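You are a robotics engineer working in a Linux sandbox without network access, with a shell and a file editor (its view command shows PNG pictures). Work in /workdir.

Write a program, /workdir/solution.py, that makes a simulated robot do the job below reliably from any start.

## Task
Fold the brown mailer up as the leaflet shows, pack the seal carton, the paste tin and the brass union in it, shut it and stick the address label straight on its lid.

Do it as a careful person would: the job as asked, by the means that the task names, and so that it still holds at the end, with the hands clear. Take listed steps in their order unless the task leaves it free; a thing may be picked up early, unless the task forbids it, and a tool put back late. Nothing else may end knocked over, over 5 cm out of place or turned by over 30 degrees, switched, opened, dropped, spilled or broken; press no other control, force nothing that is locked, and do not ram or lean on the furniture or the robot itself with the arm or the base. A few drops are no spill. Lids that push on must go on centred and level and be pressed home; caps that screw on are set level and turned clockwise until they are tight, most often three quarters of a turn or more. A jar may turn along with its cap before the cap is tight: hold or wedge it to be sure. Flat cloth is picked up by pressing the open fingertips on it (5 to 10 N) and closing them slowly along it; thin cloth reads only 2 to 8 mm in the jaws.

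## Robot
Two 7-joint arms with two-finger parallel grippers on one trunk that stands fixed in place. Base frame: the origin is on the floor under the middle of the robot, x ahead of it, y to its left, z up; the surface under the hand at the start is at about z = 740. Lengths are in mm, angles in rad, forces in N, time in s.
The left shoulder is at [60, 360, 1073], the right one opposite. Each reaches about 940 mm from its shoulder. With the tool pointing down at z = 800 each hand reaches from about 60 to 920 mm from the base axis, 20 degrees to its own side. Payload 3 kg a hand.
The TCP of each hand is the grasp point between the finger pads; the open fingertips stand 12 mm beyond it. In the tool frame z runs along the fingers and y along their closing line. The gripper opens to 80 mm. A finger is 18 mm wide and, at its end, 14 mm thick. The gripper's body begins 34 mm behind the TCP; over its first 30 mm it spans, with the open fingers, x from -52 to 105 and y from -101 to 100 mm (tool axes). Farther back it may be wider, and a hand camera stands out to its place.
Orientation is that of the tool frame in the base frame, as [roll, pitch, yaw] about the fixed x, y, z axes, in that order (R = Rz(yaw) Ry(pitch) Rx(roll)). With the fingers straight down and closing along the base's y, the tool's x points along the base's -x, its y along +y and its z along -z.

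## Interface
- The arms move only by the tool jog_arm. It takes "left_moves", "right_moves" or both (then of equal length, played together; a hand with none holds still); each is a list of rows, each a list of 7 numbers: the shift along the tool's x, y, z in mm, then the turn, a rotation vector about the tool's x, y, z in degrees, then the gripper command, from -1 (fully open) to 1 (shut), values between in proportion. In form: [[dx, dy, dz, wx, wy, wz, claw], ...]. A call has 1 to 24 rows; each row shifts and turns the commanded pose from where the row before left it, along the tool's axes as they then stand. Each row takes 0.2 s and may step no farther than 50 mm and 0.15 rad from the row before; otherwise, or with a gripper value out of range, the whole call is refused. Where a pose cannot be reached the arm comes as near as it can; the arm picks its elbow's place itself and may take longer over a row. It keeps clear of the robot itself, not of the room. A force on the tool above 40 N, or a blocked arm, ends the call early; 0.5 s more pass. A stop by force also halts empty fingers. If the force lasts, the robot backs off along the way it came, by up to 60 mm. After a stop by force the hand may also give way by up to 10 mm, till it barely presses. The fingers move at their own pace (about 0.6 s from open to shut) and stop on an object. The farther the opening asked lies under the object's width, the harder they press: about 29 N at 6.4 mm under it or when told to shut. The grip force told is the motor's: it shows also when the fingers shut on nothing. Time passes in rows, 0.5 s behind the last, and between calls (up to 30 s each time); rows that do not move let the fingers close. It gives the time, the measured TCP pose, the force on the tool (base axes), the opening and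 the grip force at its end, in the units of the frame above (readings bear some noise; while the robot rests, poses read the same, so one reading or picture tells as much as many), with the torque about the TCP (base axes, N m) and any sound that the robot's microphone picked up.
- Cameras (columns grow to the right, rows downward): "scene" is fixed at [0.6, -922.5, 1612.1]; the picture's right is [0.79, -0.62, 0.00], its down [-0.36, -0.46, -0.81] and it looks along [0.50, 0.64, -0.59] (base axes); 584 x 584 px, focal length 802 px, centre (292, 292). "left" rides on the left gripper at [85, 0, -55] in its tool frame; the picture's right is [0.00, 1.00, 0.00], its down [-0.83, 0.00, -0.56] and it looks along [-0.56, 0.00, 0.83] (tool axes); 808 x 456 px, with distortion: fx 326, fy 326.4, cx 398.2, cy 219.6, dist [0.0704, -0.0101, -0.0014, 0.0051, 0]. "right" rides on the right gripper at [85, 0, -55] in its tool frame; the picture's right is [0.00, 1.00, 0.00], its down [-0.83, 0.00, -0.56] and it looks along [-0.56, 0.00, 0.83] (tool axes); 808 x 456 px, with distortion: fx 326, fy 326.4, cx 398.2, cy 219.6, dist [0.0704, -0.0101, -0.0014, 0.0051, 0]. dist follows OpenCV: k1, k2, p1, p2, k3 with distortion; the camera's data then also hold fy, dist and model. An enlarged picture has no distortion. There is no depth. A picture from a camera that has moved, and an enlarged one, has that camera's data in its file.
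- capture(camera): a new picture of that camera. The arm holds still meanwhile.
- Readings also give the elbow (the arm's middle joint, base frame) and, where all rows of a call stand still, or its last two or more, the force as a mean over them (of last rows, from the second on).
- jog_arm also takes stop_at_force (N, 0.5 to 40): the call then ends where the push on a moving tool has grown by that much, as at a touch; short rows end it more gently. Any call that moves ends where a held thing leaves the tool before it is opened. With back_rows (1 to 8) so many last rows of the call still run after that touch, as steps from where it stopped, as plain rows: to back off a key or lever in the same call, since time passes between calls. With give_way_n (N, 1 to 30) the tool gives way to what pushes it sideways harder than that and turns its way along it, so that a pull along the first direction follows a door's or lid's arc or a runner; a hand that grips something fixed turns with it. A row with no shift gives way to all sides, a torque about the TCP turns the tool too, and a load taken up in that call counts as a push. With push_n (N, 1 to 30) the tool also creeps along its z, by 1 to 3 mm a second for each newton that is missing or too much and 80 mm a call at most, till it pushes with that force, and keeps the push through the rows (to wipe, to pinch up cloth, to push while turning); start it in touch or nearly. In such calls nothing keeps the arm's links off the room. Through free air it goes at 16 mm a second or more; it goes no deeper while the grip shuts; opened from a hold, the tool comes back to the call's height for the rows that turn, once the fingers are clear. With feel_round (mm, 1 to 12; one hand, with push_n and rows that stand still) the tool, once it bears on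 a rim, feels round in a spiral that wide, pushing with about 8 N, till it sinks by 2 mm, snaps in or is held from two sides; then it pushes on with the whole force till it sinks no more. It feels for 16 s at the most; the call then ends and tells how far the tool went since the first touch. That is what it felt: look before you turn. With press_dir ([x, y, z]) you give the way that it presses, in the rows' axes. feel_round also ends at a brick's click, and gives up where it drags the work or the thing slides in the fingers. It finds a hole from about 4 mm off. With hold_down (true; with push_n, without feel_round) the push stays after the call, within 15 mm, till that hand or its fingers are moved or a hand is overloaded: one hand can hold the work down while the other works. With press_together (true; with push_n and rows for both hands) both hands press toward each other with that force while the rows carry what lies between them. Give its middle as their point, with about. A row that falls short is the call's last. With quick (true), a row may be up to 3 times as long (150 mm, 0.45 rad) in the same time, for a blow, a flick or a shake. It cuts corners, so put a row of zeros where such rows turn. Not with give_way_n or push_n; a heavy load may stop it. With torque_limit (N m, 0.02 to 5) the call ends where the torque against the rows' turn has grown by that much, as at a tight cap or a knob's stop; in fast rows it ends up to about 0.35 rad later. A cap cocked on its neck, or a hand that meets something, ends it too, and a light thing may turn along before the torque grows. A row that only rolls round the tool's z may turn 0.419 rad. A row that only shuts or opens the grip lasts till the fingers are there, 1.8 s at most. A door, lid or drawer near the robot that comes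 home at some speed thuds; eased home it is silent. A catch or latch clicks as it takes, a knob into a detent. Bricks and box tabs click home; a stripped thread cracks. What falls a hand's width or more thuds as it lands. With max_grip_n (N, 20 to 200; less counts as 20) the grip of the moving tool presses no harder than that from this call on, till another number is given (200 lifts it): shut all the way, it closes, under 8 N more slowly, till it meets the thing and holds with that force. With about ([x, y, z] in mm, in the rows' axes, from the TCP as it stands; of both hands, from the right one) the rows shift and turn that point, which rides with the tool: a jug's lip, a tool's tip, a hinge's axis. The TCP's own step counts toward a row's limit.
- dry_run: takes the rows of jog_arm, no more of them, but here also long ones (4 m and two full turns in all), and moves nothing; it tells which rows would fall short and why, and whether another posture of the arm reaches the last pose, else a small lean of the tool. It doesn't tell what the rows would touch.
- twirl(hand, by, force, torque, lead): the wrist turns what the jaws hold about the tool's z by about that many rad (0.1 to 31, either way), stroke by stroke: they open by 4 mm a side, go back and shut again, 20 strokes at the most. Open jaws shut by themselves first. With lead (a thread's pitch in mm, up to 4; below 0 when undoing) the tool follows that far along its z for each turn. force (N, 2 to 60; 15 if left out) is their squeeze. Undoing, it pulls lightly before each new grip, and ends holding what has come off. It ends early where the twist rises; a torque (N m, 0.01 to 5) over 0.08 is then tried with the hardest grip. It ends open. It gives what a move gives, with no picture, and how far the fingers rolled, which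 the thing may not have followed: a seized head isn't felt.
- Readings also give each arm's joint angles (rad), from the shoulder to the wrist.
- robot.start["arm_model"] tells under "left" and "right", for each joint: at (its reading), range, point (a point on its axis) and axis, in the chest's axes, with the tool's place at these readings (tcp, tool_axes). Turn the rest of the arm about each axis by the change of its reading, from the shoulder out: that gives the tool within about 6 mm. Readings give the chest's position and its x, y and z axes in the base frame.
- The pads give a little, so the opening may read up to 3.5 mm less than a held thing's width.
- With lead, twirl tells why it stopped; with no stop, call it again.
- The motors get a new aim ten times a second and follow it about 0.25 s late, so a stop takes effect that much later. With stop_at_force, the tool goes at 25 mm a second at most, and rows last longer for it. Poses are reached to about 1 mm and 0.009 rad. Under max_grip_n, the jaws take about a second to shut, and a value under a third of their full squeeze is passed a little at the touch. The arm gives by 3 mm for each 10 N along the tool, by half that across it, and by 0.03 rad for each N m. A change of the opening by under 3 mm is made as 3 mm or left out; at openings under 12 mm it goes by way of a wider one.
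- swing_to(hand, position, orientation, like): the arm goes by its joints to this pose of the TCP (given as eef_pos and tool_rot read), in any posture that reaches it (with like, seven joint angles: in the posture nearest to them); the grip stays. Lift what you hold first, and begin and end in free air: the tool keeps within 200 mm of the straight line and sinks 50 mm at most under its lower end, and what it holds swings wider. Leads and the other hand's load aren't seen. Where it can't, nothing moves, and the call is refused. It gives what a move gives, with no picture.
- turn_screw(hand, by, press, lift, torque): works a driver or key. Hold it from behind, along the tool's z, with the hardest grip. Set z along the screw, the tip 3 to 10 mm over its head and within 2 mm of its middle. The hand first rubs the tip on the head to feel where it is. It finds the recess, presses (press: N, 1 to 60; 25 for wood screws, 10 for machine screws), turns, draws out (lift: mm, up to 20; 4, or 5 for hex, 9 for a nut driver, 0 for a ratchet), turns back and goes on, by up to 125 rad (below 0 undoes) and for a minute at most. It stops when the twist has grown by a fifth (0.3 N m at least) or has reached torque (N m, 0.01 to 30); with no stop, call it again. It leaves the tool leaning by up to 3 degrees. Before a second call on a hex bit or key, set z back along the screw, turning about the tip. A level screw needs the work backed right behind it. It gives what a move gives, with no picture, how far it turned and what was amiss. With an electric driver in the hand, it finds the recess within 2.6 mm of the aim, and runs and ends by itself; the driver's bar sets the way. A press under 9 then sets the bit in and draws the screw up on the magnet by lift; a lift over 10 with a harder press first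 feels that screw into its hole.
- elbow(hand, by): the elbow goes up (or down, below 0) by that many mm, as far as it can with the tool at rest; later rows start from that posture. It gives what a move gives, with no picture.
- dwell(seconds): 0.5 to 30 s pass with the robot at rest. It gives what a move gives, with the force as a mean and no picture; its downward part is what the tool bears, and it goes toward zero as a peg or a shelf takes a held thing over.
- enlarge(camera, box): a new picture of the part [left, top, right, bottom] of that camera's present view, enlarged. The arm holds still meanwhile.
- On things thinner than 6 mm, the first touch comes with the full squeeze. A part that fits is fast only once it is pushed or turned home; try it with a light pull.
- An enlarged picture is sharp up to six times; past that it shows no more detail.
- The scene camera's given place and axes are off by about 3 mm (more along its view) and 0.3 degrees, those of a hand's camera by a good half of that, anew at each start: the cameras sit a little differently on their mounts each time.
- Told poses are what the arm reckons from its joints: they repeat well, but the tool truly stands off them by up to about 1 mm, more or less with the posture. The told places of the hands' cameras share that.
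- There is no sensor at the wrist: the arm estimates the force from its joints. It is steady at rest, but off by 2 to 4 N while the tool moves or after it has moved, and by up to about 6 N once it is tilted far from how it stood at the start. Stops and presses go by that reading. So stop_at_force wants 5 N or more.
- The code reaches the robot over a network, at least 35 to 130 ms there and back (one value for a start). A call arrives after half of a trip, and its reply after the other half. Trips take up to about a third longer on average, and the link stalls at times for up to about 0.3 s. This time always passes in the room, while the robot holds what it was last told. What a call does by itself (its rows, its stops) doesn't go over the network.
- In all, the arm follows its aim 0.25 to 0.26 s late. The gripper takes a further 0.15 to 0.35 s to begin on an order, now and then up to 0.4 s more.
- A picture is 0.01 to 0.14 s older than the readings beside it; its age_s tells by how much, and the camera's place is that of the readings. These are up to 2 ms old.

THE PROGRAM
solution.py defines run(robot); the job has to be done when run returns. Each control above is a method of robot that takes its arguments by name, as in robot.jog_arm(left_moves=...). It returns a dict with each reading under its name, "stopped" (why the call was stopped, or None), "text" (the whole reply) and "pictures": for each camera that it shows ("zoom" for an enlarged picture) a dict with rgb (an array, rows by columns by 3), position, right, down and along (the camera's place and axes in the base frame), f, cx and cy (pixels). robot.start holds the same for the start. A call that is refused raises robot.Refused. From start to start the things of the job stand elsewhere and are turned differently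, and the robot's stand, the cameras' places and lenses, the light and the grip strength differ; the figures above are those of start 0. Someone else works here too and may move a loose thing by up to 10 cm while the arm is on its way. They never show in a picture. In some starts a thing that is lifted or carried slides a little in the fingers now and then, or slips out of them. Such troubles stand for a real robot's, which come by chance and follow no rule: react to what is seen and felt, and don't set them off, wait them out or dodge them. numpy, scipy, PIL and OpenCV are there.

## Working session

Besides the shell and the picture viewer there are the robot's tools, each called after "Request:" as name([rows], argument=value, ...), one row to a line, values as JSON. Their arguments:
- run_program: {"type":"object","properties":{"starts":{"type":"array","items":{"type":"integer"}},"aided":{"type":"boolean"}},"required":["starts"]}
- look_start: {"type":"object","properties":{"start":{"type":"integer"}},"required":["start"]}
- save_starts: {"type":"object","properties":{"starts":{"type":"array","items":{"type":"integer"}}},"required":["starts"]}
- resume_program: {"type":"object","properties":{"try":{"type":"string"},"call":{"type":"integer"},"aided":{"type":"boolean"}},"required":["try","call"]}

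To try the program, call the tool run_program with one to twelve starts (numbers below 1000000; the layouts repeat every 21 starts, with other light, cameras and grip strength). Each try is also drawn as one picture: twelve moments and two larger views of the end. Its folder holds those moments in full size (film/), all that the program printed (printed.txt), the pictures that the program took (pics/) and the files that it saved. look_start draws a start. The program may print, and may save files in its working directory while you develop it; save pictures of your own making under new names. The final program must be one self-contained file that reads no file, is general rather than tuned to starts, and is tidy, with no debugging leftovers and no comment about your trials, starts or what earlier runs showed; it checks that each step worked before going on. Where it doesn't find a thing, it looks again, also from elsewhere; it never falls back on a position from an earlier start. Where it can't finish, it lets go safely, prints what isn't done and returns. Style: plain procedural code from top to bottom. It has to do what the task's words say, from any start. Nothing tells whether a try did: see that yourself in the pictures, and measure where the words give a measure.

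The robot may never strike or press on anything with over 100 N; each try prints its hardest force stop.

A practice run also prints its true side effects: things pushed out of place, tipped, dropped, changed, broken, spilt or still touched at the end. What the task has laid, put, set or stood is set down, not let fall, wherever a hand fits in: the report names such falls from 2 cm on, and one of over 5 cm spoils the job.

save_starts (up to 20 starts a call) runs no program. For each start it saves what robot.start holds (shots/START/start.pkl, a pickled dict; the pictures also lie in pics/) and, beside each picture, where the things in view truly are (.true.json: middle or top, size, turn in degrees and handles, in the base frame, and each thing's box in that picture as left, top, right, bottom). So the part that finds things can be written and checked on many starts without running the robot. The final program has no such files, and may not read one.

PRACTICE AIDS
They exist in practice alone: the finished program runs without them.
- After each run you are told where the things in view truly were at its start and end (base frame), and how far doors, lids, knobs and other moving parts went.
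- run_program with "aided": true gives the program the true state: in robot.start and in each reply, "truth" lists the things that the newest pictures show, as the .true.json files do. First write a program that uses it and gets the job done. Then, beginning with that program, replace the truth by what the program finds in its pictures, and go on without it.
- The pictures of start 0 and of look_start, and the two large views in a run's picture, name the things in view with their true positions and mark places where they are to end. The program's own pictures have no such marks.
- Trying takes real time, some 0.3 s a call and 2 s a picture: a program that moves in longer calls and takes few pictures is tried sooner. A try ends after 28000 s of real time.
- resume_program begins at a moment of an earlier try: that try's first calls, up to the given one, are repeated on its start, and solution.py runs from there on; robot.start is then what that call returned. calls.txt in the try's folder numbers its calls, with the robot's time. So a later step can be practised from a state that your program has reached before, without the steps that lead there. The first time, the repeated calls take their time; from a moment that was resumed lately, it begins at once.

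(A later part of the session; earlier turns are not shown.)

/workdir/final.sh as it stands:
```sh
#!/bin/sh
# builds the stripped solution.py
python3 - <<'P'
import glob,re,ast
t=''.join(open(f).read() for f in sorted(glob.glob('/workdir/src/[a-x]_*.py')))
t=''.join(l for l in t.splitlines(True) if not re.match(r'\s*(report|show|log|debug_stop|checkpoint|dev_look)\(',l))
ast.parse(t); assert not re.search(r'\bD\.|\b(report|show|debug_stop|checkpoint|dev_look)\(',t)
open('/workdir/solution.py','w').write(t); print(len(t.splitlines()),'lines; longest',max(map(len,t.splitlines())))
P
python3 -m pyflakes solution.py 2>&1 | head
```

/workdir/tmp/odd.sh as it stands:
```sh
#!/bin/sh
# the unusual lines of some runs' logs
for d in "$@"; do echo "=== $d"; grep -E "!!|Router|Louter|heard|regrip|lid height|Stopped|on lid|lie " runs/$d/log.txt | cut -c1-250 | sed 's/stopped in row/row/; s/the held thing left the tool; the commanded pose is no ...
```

Request:
run_program(starts=[3004,3009,3006], aided=true)

```text
start 3004: the program ran to its end; ended at 1463 s after 916 calls; force stops 0; side effects: none; picture: runs/105_start3004/film.png
truly, at the start (base frame, mm): brown mailer middle [624.0, -5.0, 741.0], turned 130.0 degrees; seal carton middle [830.0, 342.0, 748.0], turned -101.0 degrees; brown mailer inside top [621.0, -8.0, 743.0], turned 130.0 degrees; paste tin middle [818.0, 235.0, 748.0], turned 87.0 degrees; brass union middle [522.0, 363.0, 748.0], turned 30.0 degrees; address label middle [656.0, -317.0, 815.0], turned -103.0 degrees; brown mailer left back ear middle [634.0, -144.0, 741.0], turned to 0.0 degrees (shut 90.0, open 0.0); label feeder middle [701.0, -327.0, 777.0], turned -103.0 degrees; brown mailer left lid wing middle [564.0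, -190.0, 741.0], turned to 0.0 degrees (shut 90.0, open 0.0); brown mailer left wall top middle [723.0, -125.0, 741.0], turned to 0.0 degrees (shut 90.0, open 0.0); brown mailer left outer wall middle [702.0, -100.0, 741.0], turned to -0.0 degrees (shut 90.0, open 0.0); brown mailer left inner wall middle [743.0, -149.0, 741.0], turned to 0.0 degrees (shut 90.0, open 0.0); brown mailer back wall middle [560.0, -58.0, 741.0], turned to -0.0 degrees (shut 90.0, open 0.0); brown mailer lid middle [498.0, -110.0, 741.0], turned to -0.0 degrees (shut 90.0, open 0.0); brown mailer right front ear middle [614.0, 134.0, 741.0], turned to -0.0 degrees (shut 90.0, open 0.0); brown mailer tuck flap middle [439.0, -159.0, 741.0], turned to -0.0 degrees (shut 90.0, open 0.0)
truly, at the end (base frame, mm): address label middle [559.0, 162.0, 799.0], turned -87.0 degrees; brown mailer right wall top middle [566.0, 70.0, 799.0], turned to 92.0 degrees (shut 90.0, open 0.0); brown mailer left wall top middle [553.0, 250.0, 800.0], turned to 90.4 degrees (shut 90.0, open 0.0); brown mailer right outer wall middle [566.0, 66.0, 771.0], turned to 89.5 degrees (shut 90.0, open 0.0); brown mailer right lid wing middle [566.0, 79.0, 776.0], turned to 94.1 degrees (shut 90.0, open 0.0); brown mailer left outer wall middle [553.0, 253.0, 771.0], turned to 89.5 degrees (shut 90.0, open 0.0); brown mailer left lid wing middle [555.0, 239.0, 776.0], turned to 95.7 degrees (shut 90.0, open 0.0); brown mailer right inner wall middle [565.0, 73.0, 771.0], turned to 87.3 degrees (shut 90.0, open 0.0); brown mailer left inner wall middle [553.0, 246.0, 771.0], turned to 88.9 degrees (shut 90.0, open 0.0); brown mailer lid middle [560.0, 160.0, 797.0], turned to 91.5 degrees (shut 90.0, open 0.0);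 brown mailer back wall middle [612.0, 163.0, 771.0], turned to 91.0 degrees (shut 90.0, open 0.0); brown mailer front wall middle [506.0, 156.0, 770.0], turned to 89.4 degrees (shut 90.0, open 0.0); brown mailer tuck flap middle [509.0, 156.0, 769.0], turned to 88.0 degrees (shut 90.0, open 0.0); label feeder middle [701.0, -327.0, 777.0], turned -103.0 degrees
truly, parts that move: brown mailer left back ear turns from 90 (shut) to 0 (open) degrees: 0 at the start, -21.2 to 160.2 on the way, 89.5 at the end; brown mailer left lid wing turns from 90 (shut) to 0 (open) degrees: 0 at the start, 0 to 164.2 on the way, 95.7 at the end; brown mailer left wall top turns from 90 (shut) to 0 (open) degrees: 0 at the start, 0 to 99.3 on the way, 90.4 at the end; brown mailer left outer wall turns from 90 (shut) to 0 (open) degrees: -0 at the start, -0 to 90.5 on the way, 89.5 at the end; brown mailer left inner wall turns from 90 (shut) to 0 (open) degrees: 0 at the start, 0 to 116.5 on the way, 88.9 at the end; brown mailer back wall turns from 90 (shut) to 0 (open) degrees: -0 at the start, -0 to 145.4 on the way, 91 at the end; brown mailer lid turns from 90 (shut) to 0 (open) degrees: -0 at the start, -1.5 to 91.5 on the way, 91.5 at the end; brown mailer right front ear turns from 90 (shut) to 0 (open) degrees: -0 at the start, -0 to 158.2 on the way, 89.5 at the end
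The mailer is folded, packed, shut and labelled.

start 3009: the program ran to its end; ended at 1355 s after 850 calls; force stops 0; side effects: none; picture: runs/105_start3009/film.png
truly, at the start (base frame, mm): brown mailer middle [571.0, 86.0, 741.0], turned 153.0 degrees; seal carton middle [722.0, 277.0, 748.0], turned 9.0 degrees; brown mailer inside top [569.0, 83.0, 743.0], turned 153.0 degrees; paste tin middle [542.0, 326.0, 748.0], turned -125.0 degrees; brass union middle [726.0, 365.0, 748.0], turned -136.0 degrees; address label middle [741.0, -244.0, 815.0], turned -89.0 degrees; brown mailer right front ear middle [507.0, 211.0, 741.0], turned to -0.0 degrees (shut 90.0, open 0.0); brown mailer left lid wing middle [587.0, -107.0, 741.0], turned to 0.0 degrees (shut 90.0, open 0.0); brown mailer tuck flap middle [460.0, -127.0, 741.0], turned to -0.0 degrees (shut 90.0, open 0.0); brown mailer lid middle [496.0, -59.0, 741.0], turned to -0.0 degrees (shut 90.0, open 0.0); brown mailer front wall middle [609.0, 159.0, 741.0], turned to -0.0 degrees (shut 90.0, open 0.0); brown mailer left back ear middle [634.0, -38.0, 741.0], turned to 0.0 degrees (shut 90.0, open 0.0); brown mailer back wall middle [533.0, 13.0, 741.0], turned to -0.0 degrees (shut 90.0, open 0.0); brown mailer right outer wall middle [462.0, 143.0, 741.0], turned to -0.0 degrees (shut 90.0, open 0.0); brown mailer right wall top middle [433.0, 158.0, 741.0], turned to -0.0 degrees (shut 90.0, open 0.0); brown mailer right inner wall middle [405.0, 172.0, 741.0], turned to -0.0 degrees (shut 90.0, open 0.0)
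truly, at the end (base frame, mm): address label middle [560.0, 166.0, 799.0], turned -85.0 degrees; brown mailer right wall top middle [568.0, 74.0, 800.0], turned to 89.6 degrees (shut 90.0, open 0.0); brown mailer left wall top middle [554.0, 254.0, 800.0], turned to 86.6 degrees (shut 90.0, open 0.0); brown mailer right outer wall middle [569.0, 71.0, 771.0], turned to 89.5 degrees (shut 90.0, open 0.0); brown mailer right lid wing middle [569.0, 84.0, 776.0], turned to 93.5 degrees (shut 90.0, open 0.0); brown mailer right inner wall middle [568.0, 78.0, 771.0], turned to 89.7 degrees (shut 90.0, open 0.0); brown mailer left outer wall middle [554.0, 257.0, 771.0], turned to 89.5 degrees (shut 90.0, open 0.0); brown mailer left lid wing middle [556.0, 244.0, 776.0], turned to 94.6 degrees (shut 90.0, open 0.0); brown mailer left inner wall middle [555.0, 250.0, 771.0], turned to 92.6 degrees (shut 90.0, open 0.0); brown mailer lid middle [562.0, 164.0, 797.0], turned to 91.5 degrees (shut 90.0, open 0.0); brown mailer back wall middle [614.0, 168.0, 771.0], turned to 91.0 degrees (shut 90.0, open 0.0); brown mailer front wall middle [508.0, 160.0, 770.0], turned to 89.4 degrees (shut 90.0, open 0.0); brown mailer tuck flap middle [511.0, 160.0, 769.0], turned to 88.0 degrees (shut 90.0, open 0.0); label feeder middle [787.0, -243.0, 777.0], turned -89.0 degrees
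truly, parts that move: brown mailer right front ear turns from 90 (shut) to 0 (open) degrees: -0 at the start, -0 to 161.5 on the way, 89.5 at the end; brown mailer left lid wing turns from 90 (shut) to 0 (open) degrees: 0 at the start, 0 to 162.6 on the way, 94.6 at the end; brown mailer tuck flap turns from 90 (shut) to 0 (open) degrees: -0 at the start, -0 to 115.2 on the way, 88 at the end; brown mailer lid turns from 90 (shut) to 0 (open) degrees: -0 at the start, -1.5 to 91.5 on the way, 91.5 at the end; brown mailer front wall turns from 90 (shut) to 0 (open) degrees: -0 at the start, -0 to 117 on the way, 89.4 at the end; brown mailer left back ear turns from 90 (shut) to 0 (open) degrees: 0 at the start, -22 to 154.8 on the way, 89.5 at the end; brown mailer back wall turns from 90 (shut) to 0 (open) degrees: -0 at the start, -0 to 145.7 on the way, 91 at the end; brown mailer right outer wall turns from 90 (shut) to 0 (open) degrees: -0 at the start, -1.3 to 90.6 on the way, 89.5 at the end
The mailer is folded, packed, shut and labelled.

start 3006: the program ran to its end; ended at 1271 s after 806 calls; force stops 0; side effects: none; picture: runs/105_start3006/film.png
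truly, at the start (base frame, mm): brown mailer middle [544.0, 76.0, 741.0], turned -105.0 degrees; seal carton middle [654.0, 337.0, 748.0], turned -101.0 degrees; brown mailer inside top [548.0, 75.0, 743.0], turned -105.0 degrees; paste tin middle [854.0, 174.0, 748.0], turned -145.0 degrees; brass union middle [805.0, 246.0, 748.0], turned 155.0 degrees; address label middle [738.0, -307.0, 815.0], turned -84.0 degrees; brown mailer left front ear middle [496.0, 207.0, 741.0], turned to -0.0 degrees (shut 90.0, open 0.0); brown mailer right lid wing middle [674.0, -67.0, 741.0], turned to 0.0 degrees (shut 90.0, open 0.0); brown mailer right back ear middle [592.0, -55.0, 741.0], turned to 0.0 degrees (shut 90.0, open 0.0); label feeder middle [784.0, -302.0, 777.0], turned -84.0 degrees; brown mailer left wall top middle [585.0, 225.0, 741.0], turned to 0.0 degrees (shut 90.0, open 0.0); brown mailer left inner wall middle [593.0, 256.0, 741.0], turned to 0.0 degrees (shut 90.0, open 0.0); brown mailer left outer wall middle [576.0, 194.0, 741.0], turned to -0.0 degrees (shut 90.0, open 0.0); brown mailer front wall middle [465.0, 98.0, 741.0], turned to 0.0 degrees (shut 90.0, open 0.0); brown mailer right inner wall middle [494.0, -104.0, 741.0], turned to 0.0 degrees (shut 90.0, open 0.0); brown mailer right wall top middle [503.0, -73.0, 741.0], turned to 0.0 degrees (shut 90.0, open 0.0)
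truly, at the end (base frame, mm): address label middle [571.0, 158.0, 799.0], turned -86.0 degrees; brown mailer left wall top middle [564.0, 248.0, 800.0], turned to 88.0 degrees (shut 90.0, open 0.0); brown mailer right wall top middle [575.0, 68.0, 800.0], turned to 87.3 degrees (shut 90.0, open 0.0); brown mailer left outer wall middle [564.0, 251.0, 771.0], turned to 89.5 degrees (shut 90.0, open 0.0); brown mailer left lid wing middle [566.0, 238.0, 776.0], turned to 94.3 degrees (shut 90.0, open 0.0); brown mailer right outer wall middle [575.0, 64.0, 771.0], turned to 89.5 degrees (shut 90.0, open 0.0); brown mailer left inner wall middle [565.0, 244.0, 771.0], turned to 91.3 degrees (shut 90.0, open 0.0); brown mailer right lid wing middle [575.0, 78.0, 776.0], turned to 94.6 degrees (shut 90.0, open 0.0); brown mailer right inner wall middle [575.0, 71.0, 771.0], turned to 92.0 degrees (shut 90.0, open 0.0); brown mailer lid middle [570.0, 158.0, 797.0], turned to 91.5 degrees (shut 90.0, open 0.0); brown mailer back wall middle [623.0, 161.0, 771.0], turned to 91.0 degrees (shut 90.0, open 0.0); brown mailer tuck flap middle [519.0, 155.0, 769.0], turned to 88.0 degrees (shut 90.0, open 0.0); brown mailer front wall middle [516.0, 154.0, 770.0], turned to 89.4 degrees (shut 90.0, open 0.0); label feeder middle [784.0, -302.0, 777.0], turned -83.0 degrees
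truly, parts that move: brown mailer left front ear turns from 90 (shut) to 0 (open) degrees: -0 at the start, -0 to 160.4 on the way, 89.5 at the end; brown mailer right lid wing turns from 90 (shut) to 0 (open) degrees: 0 at the start, 0 to 162.3 on the way, 94.6 at the end; brown mailer right back ear turns from 90 (shut) to 0 (open) degrees: 0 at the start, -22 to 158.1 on the way, 89.5 at the end; brown mailer left wall top turns from 90 (shut) to 0 (open) degrees: 0 at the start, 0 to 99.2 on the way, 88 at the end; brown mailer left inner wall turns from 90 (shut) to 0 (open) degrees: 0 at the start, 0 to 119.7 on the way, 91.3 at the end; brown mailer left outer wall turns from 90 (shut) to 0 (open) degrees: -0 at the start, -0 to 90.5 on the way, 89.5 at the end; brown mailer front wall turns from 90 (shut) to 0 (open) degrees: 0 at the start, 0 to 116.9 on the way, 89.4 at the end; brown mailer right inner wall turns from 90 (shut) to 0 (open) degrees: 0 at the start, 0 to 119.5 on the way, 92 at the end
The mailer is folded, packed, shut and labelled.
```

```bash
cd /workdir; sh tmp/odd.sh 105_start3004 105_start3009 105_start3006 2>&1 | cut -c1-200 | head -20; grep -H 'pushed' runs/105*/log.txt runs/096*/log.txt | cut -c1-120 | head -30; ./final.sh; cp solution.py tmp/final_106.py; python3 -c "import solution" && echo ok; diff tmp/final_097.py solution.py
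```

```text
=== 105_start3004
  !! right t=797 row 4 (right hand): LEFT [-0.4 -0.6  2.6] [] [ 1.   0.8 -0.4  1.7  0.3  0.8  0.6]
    heard: click, click
  mailer t=833 [570. 151. -90.] err [ 0.9 -1.6 -0.2] 0.95 Router=93/90 Rtop=90/93 Rinner=90/86 f=91/90 b=90/88 lid=1/1
    heard: click, click
  mailer t=927 [569. 151. -90.] err [-0.9 -1.5 -0. ] 0.96 Louter=93/90 Ltop=85/91 Linner=88/88 f=92/90 b=89/89 lid=4/1
  lid height t=1303 58.66
  lie t=1356 [ 0.9 25.4  0.3] 0.85 [-0.   1.8 24.4] 0.14
  on lid t=1400 [-4.5  3.  -0.8] 0.87 [-4.   1.4 59. ] -1.0
  on lid t=1461 [-4.2  2.8 -0.9] 0.86 [-3.4  1.6 59. ] -1.0
=== 105_start3009
  !! right t=693 row 4 (right hand): LEFT [ 1.  -0.2  0.7] [] [ 1.1  0.8 -0.4  1.7  0.3  0.8  0.6]
    heard: click, click
  mailer t=732 [568. 152. -90.] err [ 0.9  1.2 -0.3] 0.94 Router=91/90 Rtop=91/90 Rinner=91/89 f=91/90 b=90/88 lid=-0/1
    heard: click, click
  mailer t=826 [567. 153. -90.] err [-0.1  1.5 -0.4] 0.94 Louter=91/90 Ltop=89/88 Linner=89/92 f=92/90 b=90/89 lid=1/1
  lid height t=1200 58.68
  lie t=1251 [ 1.  24.4 -0.5] 0.83 [ 1.   2.1 22.4] 0.25
  on lid t=1295 [-2.8 -0.   0.3] 0.85 [-0.8 -1.4 59. ] 1.0
  on lid t=1353 [-3.1  0.3  0.2] 0.85 [-0.7 -0.5 59. ] 1.0
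1582 lines; longest 121
python3.13: No module named pyflakes
ok
1015c1015
<     return at(s * (27 + lean), -HALF, 42 + lean / 8), tool((s, 0), (s * lean, 0)), gap
---
>     return at(s * (27 + lean), -HALF, 42 + abs(lean) / 8), tool((s, 0), (s * lean, 0)), gap
1040c1040,1041
<     """Slide the mailer by its front wall to the working place, unless it lies there or its lid is in the way."""
---
>     """Slide the mailer by its front wall to the working place, unless it lies there or its lid is in the way.
>     The hand leans a little, since pads that stand square to the wall's edge can catch in the card."""
1046c1047
<             take_front_wall(1, 0)
---
>             take_front_wall(1, -10)
1048,1049c1049,1051
<             move(1, (S.aim[1][0] + 4 * Z,), (wall_hold(1, 0, 0)[0] + 2 * Z, wall_hold(1, 0, 0)[1]), step=6)
<             move(1, wall_hold(1, 0, 0), step=1.5)
---
>             point, R, _ = wall_hold(1, 0, -10)
>             move(1, (S.aim[1][0] + 4 * Z,), (point + 2 * Z, R), step=6)
>             move(1, (point,), step=1.5)
```

Request:
run_program(starts=[3010,3011,3012,3013,3014,3015,3016,3017,3018,3019])

```text
start 3010: the program ran to its end; ended at 1259 s after 790 calls; force stops 0; side effects: none; picture: runs/106_start3010/film.png
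truly, at the start (base frame, mm): brown mailer middle [628.0, 177.0, 741.0], turned -85.0 degrees; seal carton middle [867.0, 460.0, 748.0], turned -19.0 degrees; brown mailer inside top [632.0, 177.0, 743.0], turned -85.0 degrees; paste tin middle [779.0, 384.0, 748.0], turned -100.0 degrees; brass union middle [673.0, 457.0, 748.0], turned -19.0 degrees; address label middle [736.0, -248.0, 815.0], turned -106.0 degrees; brown mailer right inner wall middle [643.0, -9.0, 741.0], turned to 0.0 degrees (shut 90.0, open 0.0); brown mailer right wall top middle [641.0, 23.0, 741.0], turned to 0.0 degrees (shut 90.0, open 0.0); brown mailer right front ear middle [556.0, 58.0, 741.0], turned to -0.0 degrees (shut 90.0, open 0.0); brown mailer right outer wall middle [638.0, 55.0, 741.0], turned to -0.0 degrees (shut 90.0, open 0.0); brown mailer right back ear middle [718.0, 70.0, 741.0], turned to 0.0 degrees (shut 90.0, open 0.0); brown mailer front wall middle [546.0, 171.0, 741.0], turned to 0.0 degrees (shut 90.0, open 0.0); brown mailer left inner wall middle [614.0, 363.0, 741.0], turned to 0.0 degrees (shut 90.0, open 0.0); brown mailer left front ear middle [539.0, 284.0, 741.0], turned to -0.0 degrees (shut 90.0, open 0.0); brown mailer left wall top middle [616.0, 331.0, 741.0], turned to 0.0 degrees (shut 90.0, open 0.0); brown mailer right lid wing middle [800.0, 87.0, 741.0], turned to 0.0 degrees (shut 90.0, open 0.0)
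truly, at the end (base frame, mm): address label middle [553.0, 154.0, 799.0], turned -82.0 degrees; brown mailer right wall top middle [565.0, 68.0, 799.0], turned to 92.0 degrees (shut 90.0, open 0.0); brown mailer left wall top middle [542.0, 247.0, 800.0], turned to 87.3 degrees (shut 90.0, open 0.0); brown mailer right outer wall middle [566.0, 65.0, 771.0], turned to 89.5 degrees (shut 90.0, open 0.0); brown mailer right lid wing middle [565.0, 78.0, 776.0], turned to 93.5 degrees (shut 90.0, open 0.0); brown mailer left outer wall middle [542.0, 250.0, 771.0], turned to 89.5 degrees (shut 90.0, open 0.0); brown mailer left lid wing middle [545.0, 238.0, 776.0], turned to 91.7 degrees (shut 90.0, open 0.0); brown mailer right inner wall middle [565.0, 72.0, 771.0], turned to 87.3 degrees (shut 90.0, open 0.0); brown mailer left inner wall middle [543.0, 243.0, 771.0], turned to 92.0 degrees (shut 90.0, open 0.0); brown mailer lid middle [554.0, 158.0, 797.0], turned to 91.5 degrees (shut 90.0, open 0.0); brown mailer back wall middle [606.0, 164.0, 771.0], turned to 91.0 degrees (shut 90.0, open 0.0); brown mailer front wall middle [500.0, 151.0, 770.0], turned to 89.4 degrees (shut 90.0, open 0.0); brown mailer tuck flap middle [503.0, 151.0, 769.0], turned to 88.0 degrees (shut 90.0, open 0.0); label feeder middle [781.0, -261.0, 777.0], turned -106.0 degrees
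truly, parts that move: brown mailer right inner wall turns from 90 (shut) to 0 (open) degrees: 0 at the start, -0.4 to 118.2 on the way, 87.3 at the end; brown mailer right wall top turns from 90 (shut) to 0 (open) degrees: 0 at the start, -0.3 to 98.2 on the way, 92 at the end; brown mailer right front ear turns from 90 (shut) to 0 (open) degrees: -0 at the start, -0 to 160.6 on the way, 89.5 at the end; brown mailer right outer wall turns from 90 (shut) to 0 (open) degrees: -0 at the start, -1.5 to 90.5 on the way, 89.5 at the end; brown mailer right back ear turns from 90 (shut) to 0 (open) degrees: 0 at the start, -24.2 to 154.4 on the way, 89.5 at the end; brown mailer front wall turns from 90 (shut) to 0 (open) degrees: 0 at the start, 0 to 117.1 on the way, 89.4 at the end; brown mailer left inner wall turns from 90 (shut) to 0 (open) degrees: 0 at the start, 0 to 119.3 on the way, 92 at the end; brown mailer left front ear turns from 90 (shut) to 0 (open) degrees: -0 at the start, -0 to 159.5 on the way, 89.5 at the end
The mailer is folded, packed, shut and labelled.

start 3011: the program ran to its end; ended at 1288 s after 806 calls; force stops 0; side effects: none; picture: runs/106_start3011/film.png
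truly, at the start (base frame, mm): brown mailer middle [638.0, -94.0, 741.0], turned -121.0 degrees; seal carton middle [700.0, 271.0, 748.0], turned 43.0 degrees; brown mailer inside top [641.0, -96.0, 743.0], turned -121.0 degrees; paste tin middle [815.0, 213.0, 748.0], turned -7.0 degrees; brass union middle [708.0, 135.0, 748.0], turned -10.0 degrees; address label middle [595.0, -380.0, 815.0], turned -71.0 degrees; label feeder middle [639.0, -365.0, 777.0], turned -71.0 degrees; brown mailer right back ear middle [650.0, -233.0, 741.0], turned to 0.0 degrees (shut 90.0, open 0.0); brown mailer right wall top middle [559.0, -227.0, 741.0], turned to 0.0 degrees (shut 90.0, open 0.0); brown mailer right outer wall middle [575.0, -199.0, 741.0], turned to -0.0 degrees (shut 90.0, open 0.0); brown mailer right inner wall middle [543.0, -255.0, 741.0], turned to 0.0 degrees (shut 90.0, open 0.0); brown mailer right lid wing middle [726.0, -267.0, 741.0], turned to 0.0 degrees (shut 90.0, open 0.0); brown mailer right front ear middle [510.0, -150.0, 741.0], turned to -0.0 degrees (shut 90.0, open 0.0); brown mailer back wall middle [709.0, -136.0, 741.0], turned to -0.0 degrees (shut 90.0, open 0.0); brown mailer lid middle [778.0, -178.0, 741.0], turned to -0.0 degrees (shut 90.0, open 0.0); brown mailer front wall middle [567.0, -52.0, 741.0], turned to 0.0 degrees (shut 90.0, open 0.0)
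truly, at the end (base frame, mm): address label middle [559.0, 159.0, 799.0], turned -82.0 degrees; brown mailer right wall top middle [569.0, 71.0, 799.0], turned to 90.5 degrees (shut 90.0, open 0.0); brown mailer left wall top middle [542.0, 249.0, 799.0], turned to 91.1 degrees (shut 90.0, open 0.0); brown mailer right outer wall middle [569.0, 68.0, 771.0], turned to 89.5 degrees (shut 90.0, open 0.0); brown mailer right lid wing middle [568.0, 80.0, 776.0], turned to 92.4 degrees (shut 90.0, open 0.0); brown mailer right inner wall middle [568.0, 75.0, 771.0], turned to 88.8 degrees (shut 90.0, open 0.0); brown mailer left outer wall middle [541.0, 253.0, 771.0], turned to 89.5 degrees (shut 90.0, open 0.0); brown mailer left lid wing middle [544.0, 241.0, 776.0], turned to 92.6 degrees (shut 90.0, open 0.0); brown mailer left inner wall middle [542.0, 246.0, 771.0], turned to 88.2 degrees (shut 90.0, open 0.0); brown mailer lid middle [556.0, 160.0, 797.0], turned to 91.5 degrees (shut 90.0, open 0.0); brown mailer back wall middle [608.0, 168.0, 771.0], turned to 91.0 degrees (shut 90.0, open 0.0); brown mailer front wall middle [502.0, 152.0, 770.0], turned to 89.4 degrees (shut 90.0, open 0.0); brown mailer tuck flap middle [505.0, 153.0, 769.0], turned to 88.0 degrees (shut 90.0, open 0.0); label feeder middle [639.0, -365.0, 777.0], turned -70.0 degrees
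truly, parts that move: brown mailer right back ear turns from 90 (shut) to 0 (open) degrees: 0 at the start, -24.5 to 158.1 on the way, 89.5 at the end; brown mailer right wall top turns from 90 (shut) to 0 (open) degrees: 0 at the start, -0.2 to 98.7 on the way, 90.5 at the end; brown mailer right outer wall turns from 90 (shut) to 0 (open) degrees: -0 at the start, -1.9 to 90.5 on the way, 89.5 at the end; brown mailer right inner wall turns from 90 (shut) to 0 (open) degrees: 0 at the start, 0 to 115.1 on the way, 88.8 at the end; brown mailer right lid wing turns from 90 (shut) to 0 (open) degrees: 0 at the start, 0 to 159.5 on the way, 92.4 at the end; brown mailer right front ear turns from 90 (shut) to 0 (open) degrees: -0 at the start, -0 to 160.4 on the way, 89.5 at the end; brown mailer back wall turns from 90 (shut) to 0 (open) degrees: -0 at the start, -0 to 146.6 on the way, 91 at the end; brown mailer lid turns from 90 (shut) to 0 (open) degrees: -0 at the start, -1.6 to 91.5 on the way, 91.5 at the end
The mailer is folded, packed, shut and labelled.

start 3012: the program ran to its end; ended at 1374 s after 846 calls; force stops 0; side effects: none; picture: runs/106_start3012/film.png
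truly, at the start (base frame, mm): brown mailer middle [595.0, 60.0, 741.0], turned 150.0 degrees; seal carton middle [759.0, 226.0, 748.0], turned 19.0 degrees; brown mailer inside top [593.0, 57.0, 743.0], turned 150.0 degrees; paste tin middle [865.0, 26.0, 748.0], turned 10.0 degrees; brass union middle [829.0, 189.0, 748.0], turned -86.0 degrees; address label middle [689.0, -318.0, 815.0], turned -56.0 degrees; brown mailer right front ear middle [537.0, 186.0, 741.0], turned to -0.0 degrees (shut 90.0, open 0.0); brown mailer right inner wall middle [433.0, 152.0, 741.0], turned to -0.0 degrees (shut 90.0, open 0.0); brown mailer right wall top middle [461.0, 136.0, 741.0], turned to -0.0 degrees (shut 90.0, open 0.0); brown mailer right outer wall middle [489.0, 120.0, 741.0], turned to 0.0 degrees (shut 90.0, open 0.0); brown mailer front wall middle [636.0, 132.0, 741.0], turned to 0.0 degrees (shut 90.0, open 0.0); brown mailer right back ear middle [457.0, 45.0, 741.0], turned to 0.0 degrees (shut 90.0, open 0.0); label feeder middle [727.0, -292.0, 777.0], turned -56.0 degrees; brown mailer back wall middle [555.0, -12.0, 741.0], turned to -0.0 degrees (shut 90.0, open 0.0); brown mailer right lid wing middle [425.0, -32.0, 741.0], turned to 0.0 degrees (shut 90.0, open 0.0); brown mailer left lid wing middle [604.0, -134.0, 741.0], turned to 0.0 degrees (shut 90.0, open 0.0)
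truly, at the end (base frame, mm): address label middle [556.0, 159.0, 799.0], turned -85.0 degrees; brown mailer right wall top middle [564.0, 67.0, 800.0], turned to 90.1 degrees (shut 90.0, open 0.0); brown mailer left wall top middle [548.0, 247.0, 800.0], turned to 87.3 degrees (shut 90.0, open 0.0); brown mailer right outer wall middle [565.0, 64.0, 771.0], turned to 89.5 degrees (shut 90.0, open 0.0); brown mailer right lid wing middle [565.0, 76.0, 776.0], turned to 92.5 degrees (shut 90.0, open 0.0); brown mailer left outer wall middle [547.0, 250.0, 771.0], turned to 89.5 degrees (shut 90.0, open 0.0); brown mailer right inner wall middle [564.0, 71.0, 771.0], turned to 89.2 degrees (shut 90.0, open 0.0); brown mailer left lid wing middle [550.0, 237.0, 776.0], turned to 93.9 degrees (shut 90.0, open 0.0); brown mailer left inner wall middle [548.0, 243.0, 771.0], turned to 92.0 degrees (shut 90.0, open 0.0); brown mailer lid middle [557.0, 157.0, 797.0], turned to 91.5 degrees (shut 90.0, open 0.0); brown mailer back wall middle [609.0, 162.0, 771.0], turned to 91.0 degrees (shut 90.0, open 0.0); brown mailer front wall middle [502.0, 152.0, 770.0], turned to 89.4 degrees (shut 90.0, open 0.0); brown mailer tuck flap middle [505.0, 152.0, 769.0], turned to 88.0 degrees (shut 90.0, open 0.0); label feeder middle [727.0, -293.0, 777.0], turned -56.0 degrees
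truly, parts that move: brown mailer right front ear turns from 90 (shut) to 0 (open) degrees: -0 at the start, -0 to 161.4 on the way, 89.5 at the end; brown mailer right inner wall turns from 90 (shut) to 0 (open) degrees: -0 at the start, -0 to 118.3 on the way, 89.2 at the end; brown mailer right wall top turns from 90 (shut) to 0 (open) degrees: -0 at the start, -0.1 to 98.8 on the way, 90.1 at the end; brown mailer right outer wall turns from 90 (shut) to 0 (open) degrees: 0 at the start, -0.7 to 90.6 on the way, 89.5 at the end; brown mailer front wall turns from 90 (shut) to 0 (open) degrees: 0 at the start, 0 to 116.8 on the way, 89.4 at the end; brown mailer right back ear turns from 90 (shut) to 0 (open) degrees: 0 at the start, -18 to 157.1 on the way, 89.5 at the end; brown mailer back wall turns from 90 (shut) to 0 (open) degrees: -0 at the start, -0 to 144.1 on the way, 91 at the end; brown mailer right lid wing turns from 90 (shut) to 0 (open) degrees: 0 at the start, 0 to 158.4 on the way, 92.5 at the end
The mailer is folded, packed, shut and labelled.

start 3013: the program ran to its end; ended at 1296 s after 815 calls; force stops 0; side effects: none; picture: runs/106_start3013/film.png
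truly, at the start (base frame, mm): brown mailer middle [561.0, 15.0, 741.0], turned -114.0 degrees; seal carton middle [654.0, 296.0, 748.0], turned 70.0 degrees; brown mailer inside top [565.0, 13.0, 743.0], turned -114.0 degrees; paste tin middle [814.0, 349.0, 748.0], turned -37.0 degrees; brass union middle [809.0, 215.0, 748.0], turned -70.0 degrees; address label middle [630.0, -331.0, 815.0], turned -109.0 degrees; brown mailer right lid wing middle [669.0, -146.0, 741.0], turned to 0.0 degrees (shut 90.0, open 0.0); brown mailer lid middle [711.0, -52.0, 741.0], turned to -0.0 degrees (shut 90.0, open 0.0); brown mailer right back ear middle [589.0, -122.0, 741.0], turned to 0.0 degrees (shut 90.0, open 0.0); brown mailer tuck flap middle [781.0, -83.0, 741.0], turned to -0.0 degrees (shut 90.0, open 0.0); brown mailer back wall middle [637.0, -19.0, 741.0], turned to -0.0 degrees (shut 90.0, open 0.0); brown mailer right outer wall middle [511.0, -97.0, 741.0], turned to -0.0 degrees (shut 90.0, open 0.0); brown mailer left lid wing middle [753.0, 43.0, 741.0], turned to 0.0 degrees (shut 90.0, open 0.0); label feeder middle [673.0, -346.0, 777.0], turned -109.0 degrees; brown mailer right wall top middle [498.0, -127.0, 741.0], turned to 0.0 degrees (shut 90.0, open 0.0); brown mailer right inner wall middle [486.0, -156.0, 741.0], turned to 0.0 degrees (shut 90.0, open 0.0)
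truly, at the end (base frame, mm): address label middle [563.0, 152.0, 799.0], turned -85.0 degrees; brown mailer right wall top middle [568.0, 63.0, 800.0], turned to 87.4 degrees (shut 90.0, open 0.0); brown mailer left wall top middle [553.0, 243.0, 800.0], turned to 89.3 degrees (shut 90.0, open 0.0); brown mailer right outer wall middle [569.0, 60.0, 771.0], turned to 89.5 degrees (shut 90.0, open 0.0); brown mailer left outer wall middle [553.0, 246.0, 771.0], turned to 89.5 degrees (shut 90.0, open 0.0); brown mailer right lid wing middle [568.0, 73.0, 776.0], turned to 94.4 degrees (shut 90.0, open 0.0); brown mailer left lid wing middle [555.0, 233.0, 776.0], turned to 94.4 degrees (shut 90.0, open 0.0); brown mailer right inner wall middle [568.0, 67.0, 771.0], turned to 91.9 degrees (shut 90.0, open 0.0); brown mailer left inner wall middle [554.0, 239.0, 771.0], turned to 90.0 degrees (shut 90.0, open 0.0); brown mailer lid middle [561.0, 153.0, 797.0], turned to 91.5 degrees (shut 90.0, open 0.0); brown mailer back wall middle [614.0, 157.0, 771.0], turned to 91.0 degrees (shut 90.0, open 0.0); brown mailer front wall middle [507.0, 149.0, 770.0], turned to 89.4 degrees (shut 90.0, open 0.0); brown mailer tuck flap middle [510.0, 149.0, 769.0], turned to 88.0 degrees (shut 90.0, open 0.0); label feeder middle [673.0, -346.0, 777.0], turned -109.0 degrees
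truly, parts that move: brown mailer right lid wing turns from 90 (shut) to 0 (open) degrees: 0 at the start, 0 to 162.1 on the way, 94.4 at the end; brown mailer lid turns from 90 (shut) to 0 (open) degrees: -0 at the start, -1.4 to 91.5 on the way, 91.5 at the end; brown mailer right back ear turns from 90 (shut) to 0 (open) degrees: 0 at the start, -24 to 158.9 on the way, 89.5 at the end; brown mailer tuck flap turns from 90 (shut) to 0 (open) degrees: -0 at the start, -0 to 117.8 on the way, 88 at the end; brown mailer back wall turns from 90 (shut) to 0 (open) degrees: -0 at the start, -0 to 146.4 on the way, 91 at the end; brown mailer right outer wall turns from 90 (shut) to 0 (open) degrees: -0 at the start, -0.8 to 90.5 on the way, 89.5 at the end; brown mailer left lid wing turns from 90 (shut) to 0 (open) degrees: 0 at the start, 0 to 162.8 on the way, 94.4 at the end; brown mailer right wall top turns from 90 (shut) to 0 (open) degrees: 0 at the start, -0.2 to 98.9 on the way, 87.4 at the end
The mailer is folded, packed, shut and labelled.

start 3014: the program ran to its end; ended at 1302 s after 846 calls; force stops 0; side effects: none; picture: runs/106_start3014/film.png
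truly, at the start (base frame, mm): brown mailer middle [538.0, 94.0, 741.0], turned -86.0 degrees; seal carton middle [580.0, 430.0, 748.0], turned -67.0 degrees; brown mailer inside top [542.0, 95.0, 743.0], turned -86.0 degrees; paste tin middle [858.0, 345.0, 748.0], turned 110.0 degrees; brass union middle [614.0, 278.0, 748.0], turned -109.0 degrees; address label middle [760.0, -156.0, 815.0], turned -71.0 degrees; brown mailer right front ear middle [466.0, -25.0, 741.0], turned to -0.0 degrees (shut 90.0, open 0.0); brown mailer left inner wall middle [524.0, 281.0, 741.0], turned to 0.0 degrees (shut 90.0, open 0.0); brown mailer left wall top middle [526.0, 249.0, 741.0], turned to 0.0 degrees (shut 90.0, open 0.0); brown mailer left front ear middle [448.0, 201.0, 741.0], turned to -0.0 degrees (shut 90.0, open 0.0); brown mailer left outer wall middle [529.0, 217.0, 741.0], turned to -0.0 degrees (shut 90.0, open 0.0); brown mailer front wall middle [456.0, 88.0, 741.0], turned to 0.0 degrees (shut 90.0, open 0.0); brown mailer right outer wall middle [547.0, -28.0, 741.0], turned to -0.0 degrees (shut 90.0, open 0.0); brown mailer right wall top middle [550.0, -60.0, 741.0], turned to 0.0 degrees (shut 90.0, open 0.0); brown mailer right inner wall middle [552.0, -92.0, 741.0], turned to 0.0 degrees (shut 90.0, open 0.0); brown mailer left back ear middle [610.0, 214.0, 741.0], turned to 0.0 degrees (shut 90.0, open 0.0)
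truly, at the end (base frame, mm): address label middle [555.0, 153.0, 799.0], turned -85.0 degrees; brown mailer left wall top middle [543.0, 246.0, 800.0], turned to 88.4 degrees (shut 90.0, open 0.0); brown mailer right wall top middle [558.0, 66.0, 799.0], turned to 91.9 degrees (shut 90.0, open 0.0); brown mailer left outer wall middle [543.0, 249.0, 771.0], turned to 89.5 degrees (shut 90.0, open 0.0); brown mailer right outer wall middle [559.0, 62.0, 771.0], turned to 89.5 degrees (shut 90.0, open 0.0); brown mailer left lid wing middle [545.0, 235.0, 776.0], turned to 95.9 degrees (shut 90.0, open 0.0); brown mailer right lid wing middle [558.0, 76.0, 776.0], turned to 94.9 degrees (shut 90.0, open 0.0); brown mailer left inner wall middle [544.0, 242.0, 771.0], turned to 90.9 degrees (shut 90.0, open 0.0); brown mailer right inner wall middle [558.0, 70.0, 771.0], turned to 87.4 degrees (shut 90.0, open 0.0); brown mailer lid middle [551.0, 156.0, 797.0], turned to 91.5 degrees (shut 90.0, open 0.0); brown mailer back wall middle [604.0, 160.0, 771.0], turned to 91.0 degrees (shut 90.0, open 0.0); brown mailer front wall middle [497.0, 151.0, 770.0], turned to 89.4 degrees (shut 90.0, open 0.0); brown mailer tuck flap middle [500.0, 151.0, 769.0], turned to 88.0 degrees (shut 90.0, open 0.0); label feeder middle [804.0, -142.0, 777.0], turned -71.0 degrees
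truly, parts that move: brown mailer right front ear turns from 90 (shut) to 0 (open) degrees: -0 at the start, -0 to 157.3 on the way, 89.5 at the end; brown mailer left inner wall turns from 90 (shut) to 0 (open) degrees: 0 at the start, 0 to 119.1 on the way, 90.9 at the end; brown mailer left wall top turns from 90 (shut) to 0 (open) degrees: 0 at the start, -0.1 to 99.1 on the way, 88.4 at the end; brown mailer left front ear turns from 90 (shut) to 0 (open) degrees: -0 at the start, -0 to 161.7 on the way, 89.5 at the end; brown mailer left outer wall turns from 90 (shut) to 0 (open) degrees: -0 at the start, -0 to 90.5 on the way, 89.5 at the end; brown mailer front wall turns from 90 (shut) to 0 (open) degrees: 0 at the start, 0 to 117.5 on the way, 89.4 at the end; brown mailer right outer wall turns from 90 (shut) to 0 (open) degrees: -0 at the start, -1.4 to 90.5 on the way, 89.5 at the end; brown mailer right wall top turns from 90 (shut) to 0 (open) degrees: 0 at the start, -0.3 to 98.1 on the way, 91.9 at the end
The mailer is folded, packed, shut and labelled.

start 3015: the program ran to its end; ended at 1442 s after 918 calls; force stops 0; side effects: none; picture: runs/106_start3015/film.png
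truly, at the start (base frame, mm): brown mailer middle [631.0, -132.0, 741.0], turned 96.0 degrees; seal carton middle [495.0, 158.0, 748.0], turned 77.0 degrees; brown mailer inside top [627.0, -133.0, 743.0], turned 96.0 degrees; paste tin middle [661.0, 274.0, 748.0], turned -25.0 degrees; brass union middle [754.0, 260.0, 748.0], turned -170.0 degrees; address label middle [735.0, -439.0, 815.0], turned -68.0 degrees; brown mailer left back ear middle [562.0, -253.0, 741.0], turned to 0.0 degrees (shut 90.0, open 0.0); brown mailer left lid wing middle [479.0, -252.0, 741.0], turned to 0.0 degrees (shut 90.0, open 0.0); brown mailer left wall top middle [647.0, -286.0, 741.0], turned to 0.0 degrees (shut 90.0, open 0.0); brown mailer left outer wall middle [644.0, -254.0, 741.0], turned to -0.0 degrees (shut 90.0, open 0.0); brown mailer left inner wall middle [650.0, -318.0, 741.0], turned to 0.0 degrees (shut 90.0, open 0.0); brown mailer back wall middle [549.0, -141.0, 741.0], turned to -0.0 degrees (shut 90.0, open 0.0); brown mailer lid middle [469.0, -149.0, 741.0], turned to -0.0 degrees (shut 90.0, open 0.0); brown mailer tuck flap middle [392.0, -157.0, 741.0], turned to -0.0 degrees (shut 90.0, open 0.0); brown mailer left front ear middle [724.0, -237.0, 741.0], turned to -0.0 degrees (shut 90.0, open 0.0); label feeder middle [777.0, -422.0, 777.0], turned -68.0 degrees
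truly, at the end (base frame, mm): address label middle [560.0, 163.0, 799.0], turned -84.0 degrees; brown mailer left wall top middle [552.0, 252.0, 800.0], turned to 86.7 degrees (shut 90.0, open 0.0); brown mailer right wall top middle [571.0, 73.0, 800.0], turned to 90.2 degrees (shut 90.0, open 0.0); brown mailer left outer wall middle [552.0, 256.0, 771.0], turned to 89.5 degrees (shut 90.0, open 0.0); brown mailer left lid wing middle [554.0, 243.0, 776.0], turned to 94.9 degrees (shut 90.0, open 0.0); brown mailer right outer wall middle [571.0, 70.0, 771.0], turned to 89.5 degrees (shut 90.0, open 0.0); brown mailer left inner wall middle [553.0, 249.0, 771.0], turned to 92.7 degrees (shut 90.0, open 0.0); brown mailer right lid wing middle [571.0, 83.0, 776.0], turned to 93.7 degrees (shut 90.0, open 0.0); brown mailer right inner wall middle [571.0, 77.0, 771.0], turned to 89.1 degrees (shut 90.0, open 0.0); brown mailer lid middle [562.0, 163.0, 797.0], turned to 91.5 degrees (shut 90.0, open 0.0); brown mailer back wall middle [614.0, 168.0, 771.0], turned to 91.0 degrees (shut 90.0, open 0.0); brown mailer front wall middle [508.0, 157.0, 770.0], turned to 89.4 degrees (shut 90.0, open 0.0); brown mailer tuck flap middle [511.0, 157.0, 769.0], turned to 88.0 degrees (shut 90.0, open 0.0)
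truly, parts that move: brown mailer left back ear turns from 90 (shut) to 0 (open) degrees: 0 at the start, -21.9 to 160.5 on the way, 89.5 at the end; brown mailer left lid wing turns from 90 (shut) to 0 (open) degrees: 0 at the start, 0 to 161.1 on the way, 94.9 at the end; brown mailer left wall top turns from 90 (shut) to 0 (open) degrees: 0 at the start, -0.3 to 99.3 on the way, 86.7 at the end; brown mailer left outer wall turns from 90 (shut) to 0 (open) degrees: -0 at the start, -0.1 to 90.5 on the way, 89.5 at the end; brown mailer left inner wall turns from 90 (shut) to 0 (open) degrees: 0 at the start, -0.1 to 118.3 on the way, 92.7 at the end; brown mailer back wall turns from 90 (shut) to 0 (open) degrees: -0 at the start, -0 to 145.6 on the way, 91 at the end; brown mailer lid turns from 90 (shut) to 0 (open) degrees: -0 at the start, -1.5 to 91.5 on the way, 91.5 at the end; brown mailer tuck flap turns from 90 (shut) to 0 (open) degrees: -0 at the start, -0 to 116.9 on the way, 88 at the end
The mailer is folded, packed, shut and labelled.

start 3016: the program ran to its end; ended at 1457 s after 900 calls; force stops 1, the hardest at 40 N; side effects: none; picture: runs/106_start3016/film.png
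truly, at the start (base frame, mm): brown mailer middle [652.0, 29.0, 741.0], turned 91.0 degrees; seal carton middle [810.0, 275.0, 748.0], turned -60.0 degrees; brown mailer inside top [648.0, 29.0, 743.0], turned 91.0 degrees; paste tin middle [509.0, 318.0, 748.0], turned 117.0 degrees; brass union middle [890.0, 224.0, 748.0], turned -159.0 degrees; address label middle [566.0, -267.0, 815.0], turned -85.0 degrees; label feeder middle [612.0, -263.0, 777.0], turned -85.0 degrees; brown mailer left inner wall middle [655.0, -158.0, 741.0], turned to 0.0 degrees (shut 90.0, open 0.0); brown mailer left wall top middle [654.0, -126.0, 741.0], turned to 0.0 degrees (shut 90.0, open 0.0); brown mailer left outer wall middle [654.0, -94.0, 741.0], turned to -0.0 degrees (shut 90.0, open 0.0); brown mailer left front ear middle [735.0, -83.0, 741.0], turned to -0.0 degrees (shut 90.0, open 0.0); brown mailer left back ear middle [573.0, -86.0, 741.0], turned to 0.0 degrees (shut 90.0, open 0.0); brown mailer right lid wing middle [486.0, 129.0, 741.0], turned to 0.0 degrees (shut 90.0, open 0.0); brown mailer left lid wing middle [490.0, -77.0, 741.0], turned to 0.0 degrees (shut 90.0, open 0.0); brown mailer right back ear middle [569.0, 141.0, 741.0], turned to 0.0 degrees (shut 90.0, open 0.0); brown mailer front wall middle [734.0, 30.0, 741.0], turned to 0.0 degrees (shut 90.0, open 0.0)
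truly, at the end (base frame, mm): address label middle [562.0, 207.0, 799.0], turned -83.0 degrees; brown mailer right wall top middle [573.0, 119.0, 800.0], turned to 85.7 degrees (shut 90.0, open 0.0); brown mailer left wall top middle [552.0, 298.0, 800.0], turned to 87.6 degrees (shut 90.0, open 0.0); brown mailer right outer wall middle [574.0, 116.0, 771.0], turned to 89.5 degrees (shut 90.0, open 0.0); brown mailer right lid wing middle [573.0, 128.0, 776.0], turned to 92.4 degrees (shut 90.0, open 0.0); brown mailer left outer wall middle [552.0, 301.0, 771.0], turned to 89.5 degrees (shut 90.0, open 0.0); brown mailer right inner wall middle [573.0, 123.0, 772.0], turned to 93.6 degrees (shut 90.0, open 0.0); brown mailer left lid wing middle [554.0, 289.0, 776.0], turned to 94.3 degrees (shut 90.0, open 0.0); brown mailer left inner wall middle [552.0, 294.0, 771.0], turned to 91.7 degrees (shut 90.0, open 0.0); brown mailer lid middle [563.0, 209.0, 797.0], turned to 91.5 degrees (shut 90.0, open 0.0); brown mailer back wall middle [615.0, 215.0, 771.0], turned to 91.0 degrees (shut 90.0, open 0.0); brown mailer front wall middle [509.0, 202.0, 770.0], turned to 89.4 degrees (shut 90.0, open 0.0); brown mailer tuck flap middle [512.0, 203.0, 769.0], turned to 88.0 degrees (shut 90.0, open 0.0); label feeder middle [612.0, -263.0, 777.0], turned -85.0 degrees
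truly, parts that move: brown mailer left inner wall turns from 90 (shut) to 0 (open) degrees: 0 at the start, 0 to 119 on the way, 91.7 at the end; brown mailer left wall top turns from 90 (shut) to 0 (open) degrees: 0 at the start, -0.1 to 99.1 on the way, 87.6 at the end; brown mailer left outer wall turns from 90 (shut) to 0 (open) degrees: -0 at the start, -0 to 90.5 on the way, 89.5 at the end; brown mailer left front ear turns from 90 (shut) to 0 (open) degrees: -0 at the start, -0 to 160.3 on the way, 89.5 at the end; brown mailer left back ear turns from 90 (shut) to 0 (open) degrees: 0 at the start, -19.2 to 160.4 on the way, 89.5 at the end; brown mailer right lid wing turns from 90 (shut) to 0 (open) degrees: 0 at the start, 0 to 158.5 on the way, 92.4 at the end; brown mailer left lid wing turns from 90 (shut) to 0 (open) degrees: 0 at the start, 0 to 162.9 on the way, 94.3 at the end; brown mailer right back ear turns from 90 (shut) to 0 (open) degrees: 0 at the start, -19.2 to 156.9 on the way, 89.5 at the end
The mailer is folded, packed, shut and labelled.

start 3017: the program ran to its end; ended at 1305 s after 836 calls; force stops 0; side effects: none; picture: runs/106_start3017/film.png
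truly, at the start (base frame, mm): brown mailer middle [542.0, -2.0, 741.0], turned -94.0 degrees; seal carton middle [866.0, 254.0, 748.0], turned -20.0 degrees; brown mailer inside top [546.0, -2.0, 743.0], turned -94.0 degrees; paste tin middle [820.0, 133.0, 748.0], turned -14.0 degrees; brass union middle [622.0, 185.0, 748.0], turned -97.0 degrees; address label middle [736.0, -372.0, 815.0], turned -71.0 degrees; brown mailer left inner wall middle [554.0, 184.0, 741.0], turned to 0.0 degrees (shut 90.0, open 0.0); brown mailer left wall top middle [552.0, 152.0, 741.0], turned to 0.0 degrees (shut 90.0, open 0.0); brown mailer left front ear middle [468.0, 116.0, 741.0], turned to -0.0 degrees (shut 90.0, open 0.0); brown mailer right back ear middle [616.0, -120.0, 741.0], turned to 0.0 degrees (shut 90.0, open 0.0); brown mailer right lid wing middle [699.0, -115.0, 741.0], turned to 0.0 degrees (shut 90.0, open 0.0); brown mailer left outer wall middle [550.0, 120.0, 741.0], turned to -0.0 degrees (shut 90.0, open 0.0); brown mailer right inner wall middle [530.0, -188.0, 741.0], turned to 0.0 degrees (shut 90.0, open 0.0); brown mailer right wall top middle [532.0, -157.0, 741.0], turned to 0.0 degrees (shut 90.0, open 0.0); brown mailer right outer wall middle [534.0, -124.0, 741.0], turned to -0.0 degrees (shut 90.0, open 0.0); label feeder middle [779.0, -357.0, 777.0], turned -71.0 degrees
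truly, at the end (base frame, mm): address label middle [564.0, 151.0, 799.0], turned -85.0 degrees; brown mailer right wall top middle [571.0, 61.0, 799.0], turned to 90.7 degrees (shut 90.0, open 0.0); brown mailer left wall top middle [555.0, 241.0, 800.0], turned to 88.7 degrees (shut 90.0, open 0.0); brown mailer right outer wall middle [571.0, 58.0, 771.0], turned to 89.5 degrees (shut 90.0, open 0.0); brown mailer left outer wall middle [555.0, 244.0, 771.0], turned to 89.5 degrees (shut 90.0, open 0.0); brown mailer right lid wing middle [571.0, 71.0, 776.0], turned to 93.6 degrees (shut 90.0, open 0.0); brown mailer left lid wing middle [557.0, 231.0, 776.0], turned to 94.0 degrees (shut 90.0, open 0.0); brown mailer right inner wall middle [571.0, 65.0, 771.0], turned to 88.6 degrees (shut 90.0, open 0.0); brown mailer left inner wall middle [556.0, 237.0, 771.0], turned to 90.6 degrees (shut 90.0, open 0.0); brown mailer lid middle [564.0, 151.0, 797.0], turned to 91.5 degrees (shut 90.0, open 0.0); brown mailer back wall middle [616.0, 156.0, 771.0], turned to 91.0 degrees (shut 90.0, open 0.0); brown mailer front wall middle [510.0, 146.0, 770.0], turned to 89.4 degrees (shut 90.0, open 0.0); brown mailer tuck flap middle [513.0, 147.0, 769.0], turned to 88.0 degrees (shut 90.0, open 0.0); label feeder middle [779.0, -357.0, 777.0], turned -71.0 degrees
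truly, parts that move: brown mailer left inner wall turns from 90 (shut) to 0 (open) degrees: 0 at the start, -0.1 to 116.2 on the way, 90.6 at the end; brown mailer left wall top turns from 90 (shut) to 0 (open) degrees: 0 at the start, -0.3 to 99.1 on the way, 88.7 at the end; brown mailer left front ear turns from 90 (shut) to 0 (open) degrees: -0 at the start, -0 to 159.9 on the way, 89.5 at the end; brown mailer right back ear turns from 90 (shut) to 0 (open) degrees: 0 at the start, -20.3 to 159 on the way, 89.5 at the end; brown mailer right lid wing turns from 90 (shut) to 0 (open) degrees: 0 at the start, 0 to 161 on the way, 93.6 at the end; brown mailer left outer wall turns from 90 (shut) to 0 (open) degrees: -0 at the start, -0 to 90.5 on the way, 89.5 at the end; brown mailer right inner wall turns from 90 (shut) to 0 (open) degrees: 0 at the start, 0 to 115 on the way, 88.6 at the end; brown mailer right wall top turns from 90 (shut) to 0 (open) degrees: 0 at the start, -0.2 to 98.8 on the way, 90.7 at the end
The mailer is folded, packed, shut and labelled.

start 3018: the program ran to its end; ended at 1351 s after 871 calls; force stops 0; side effects: none; picture: runs/106_start3018/film.png
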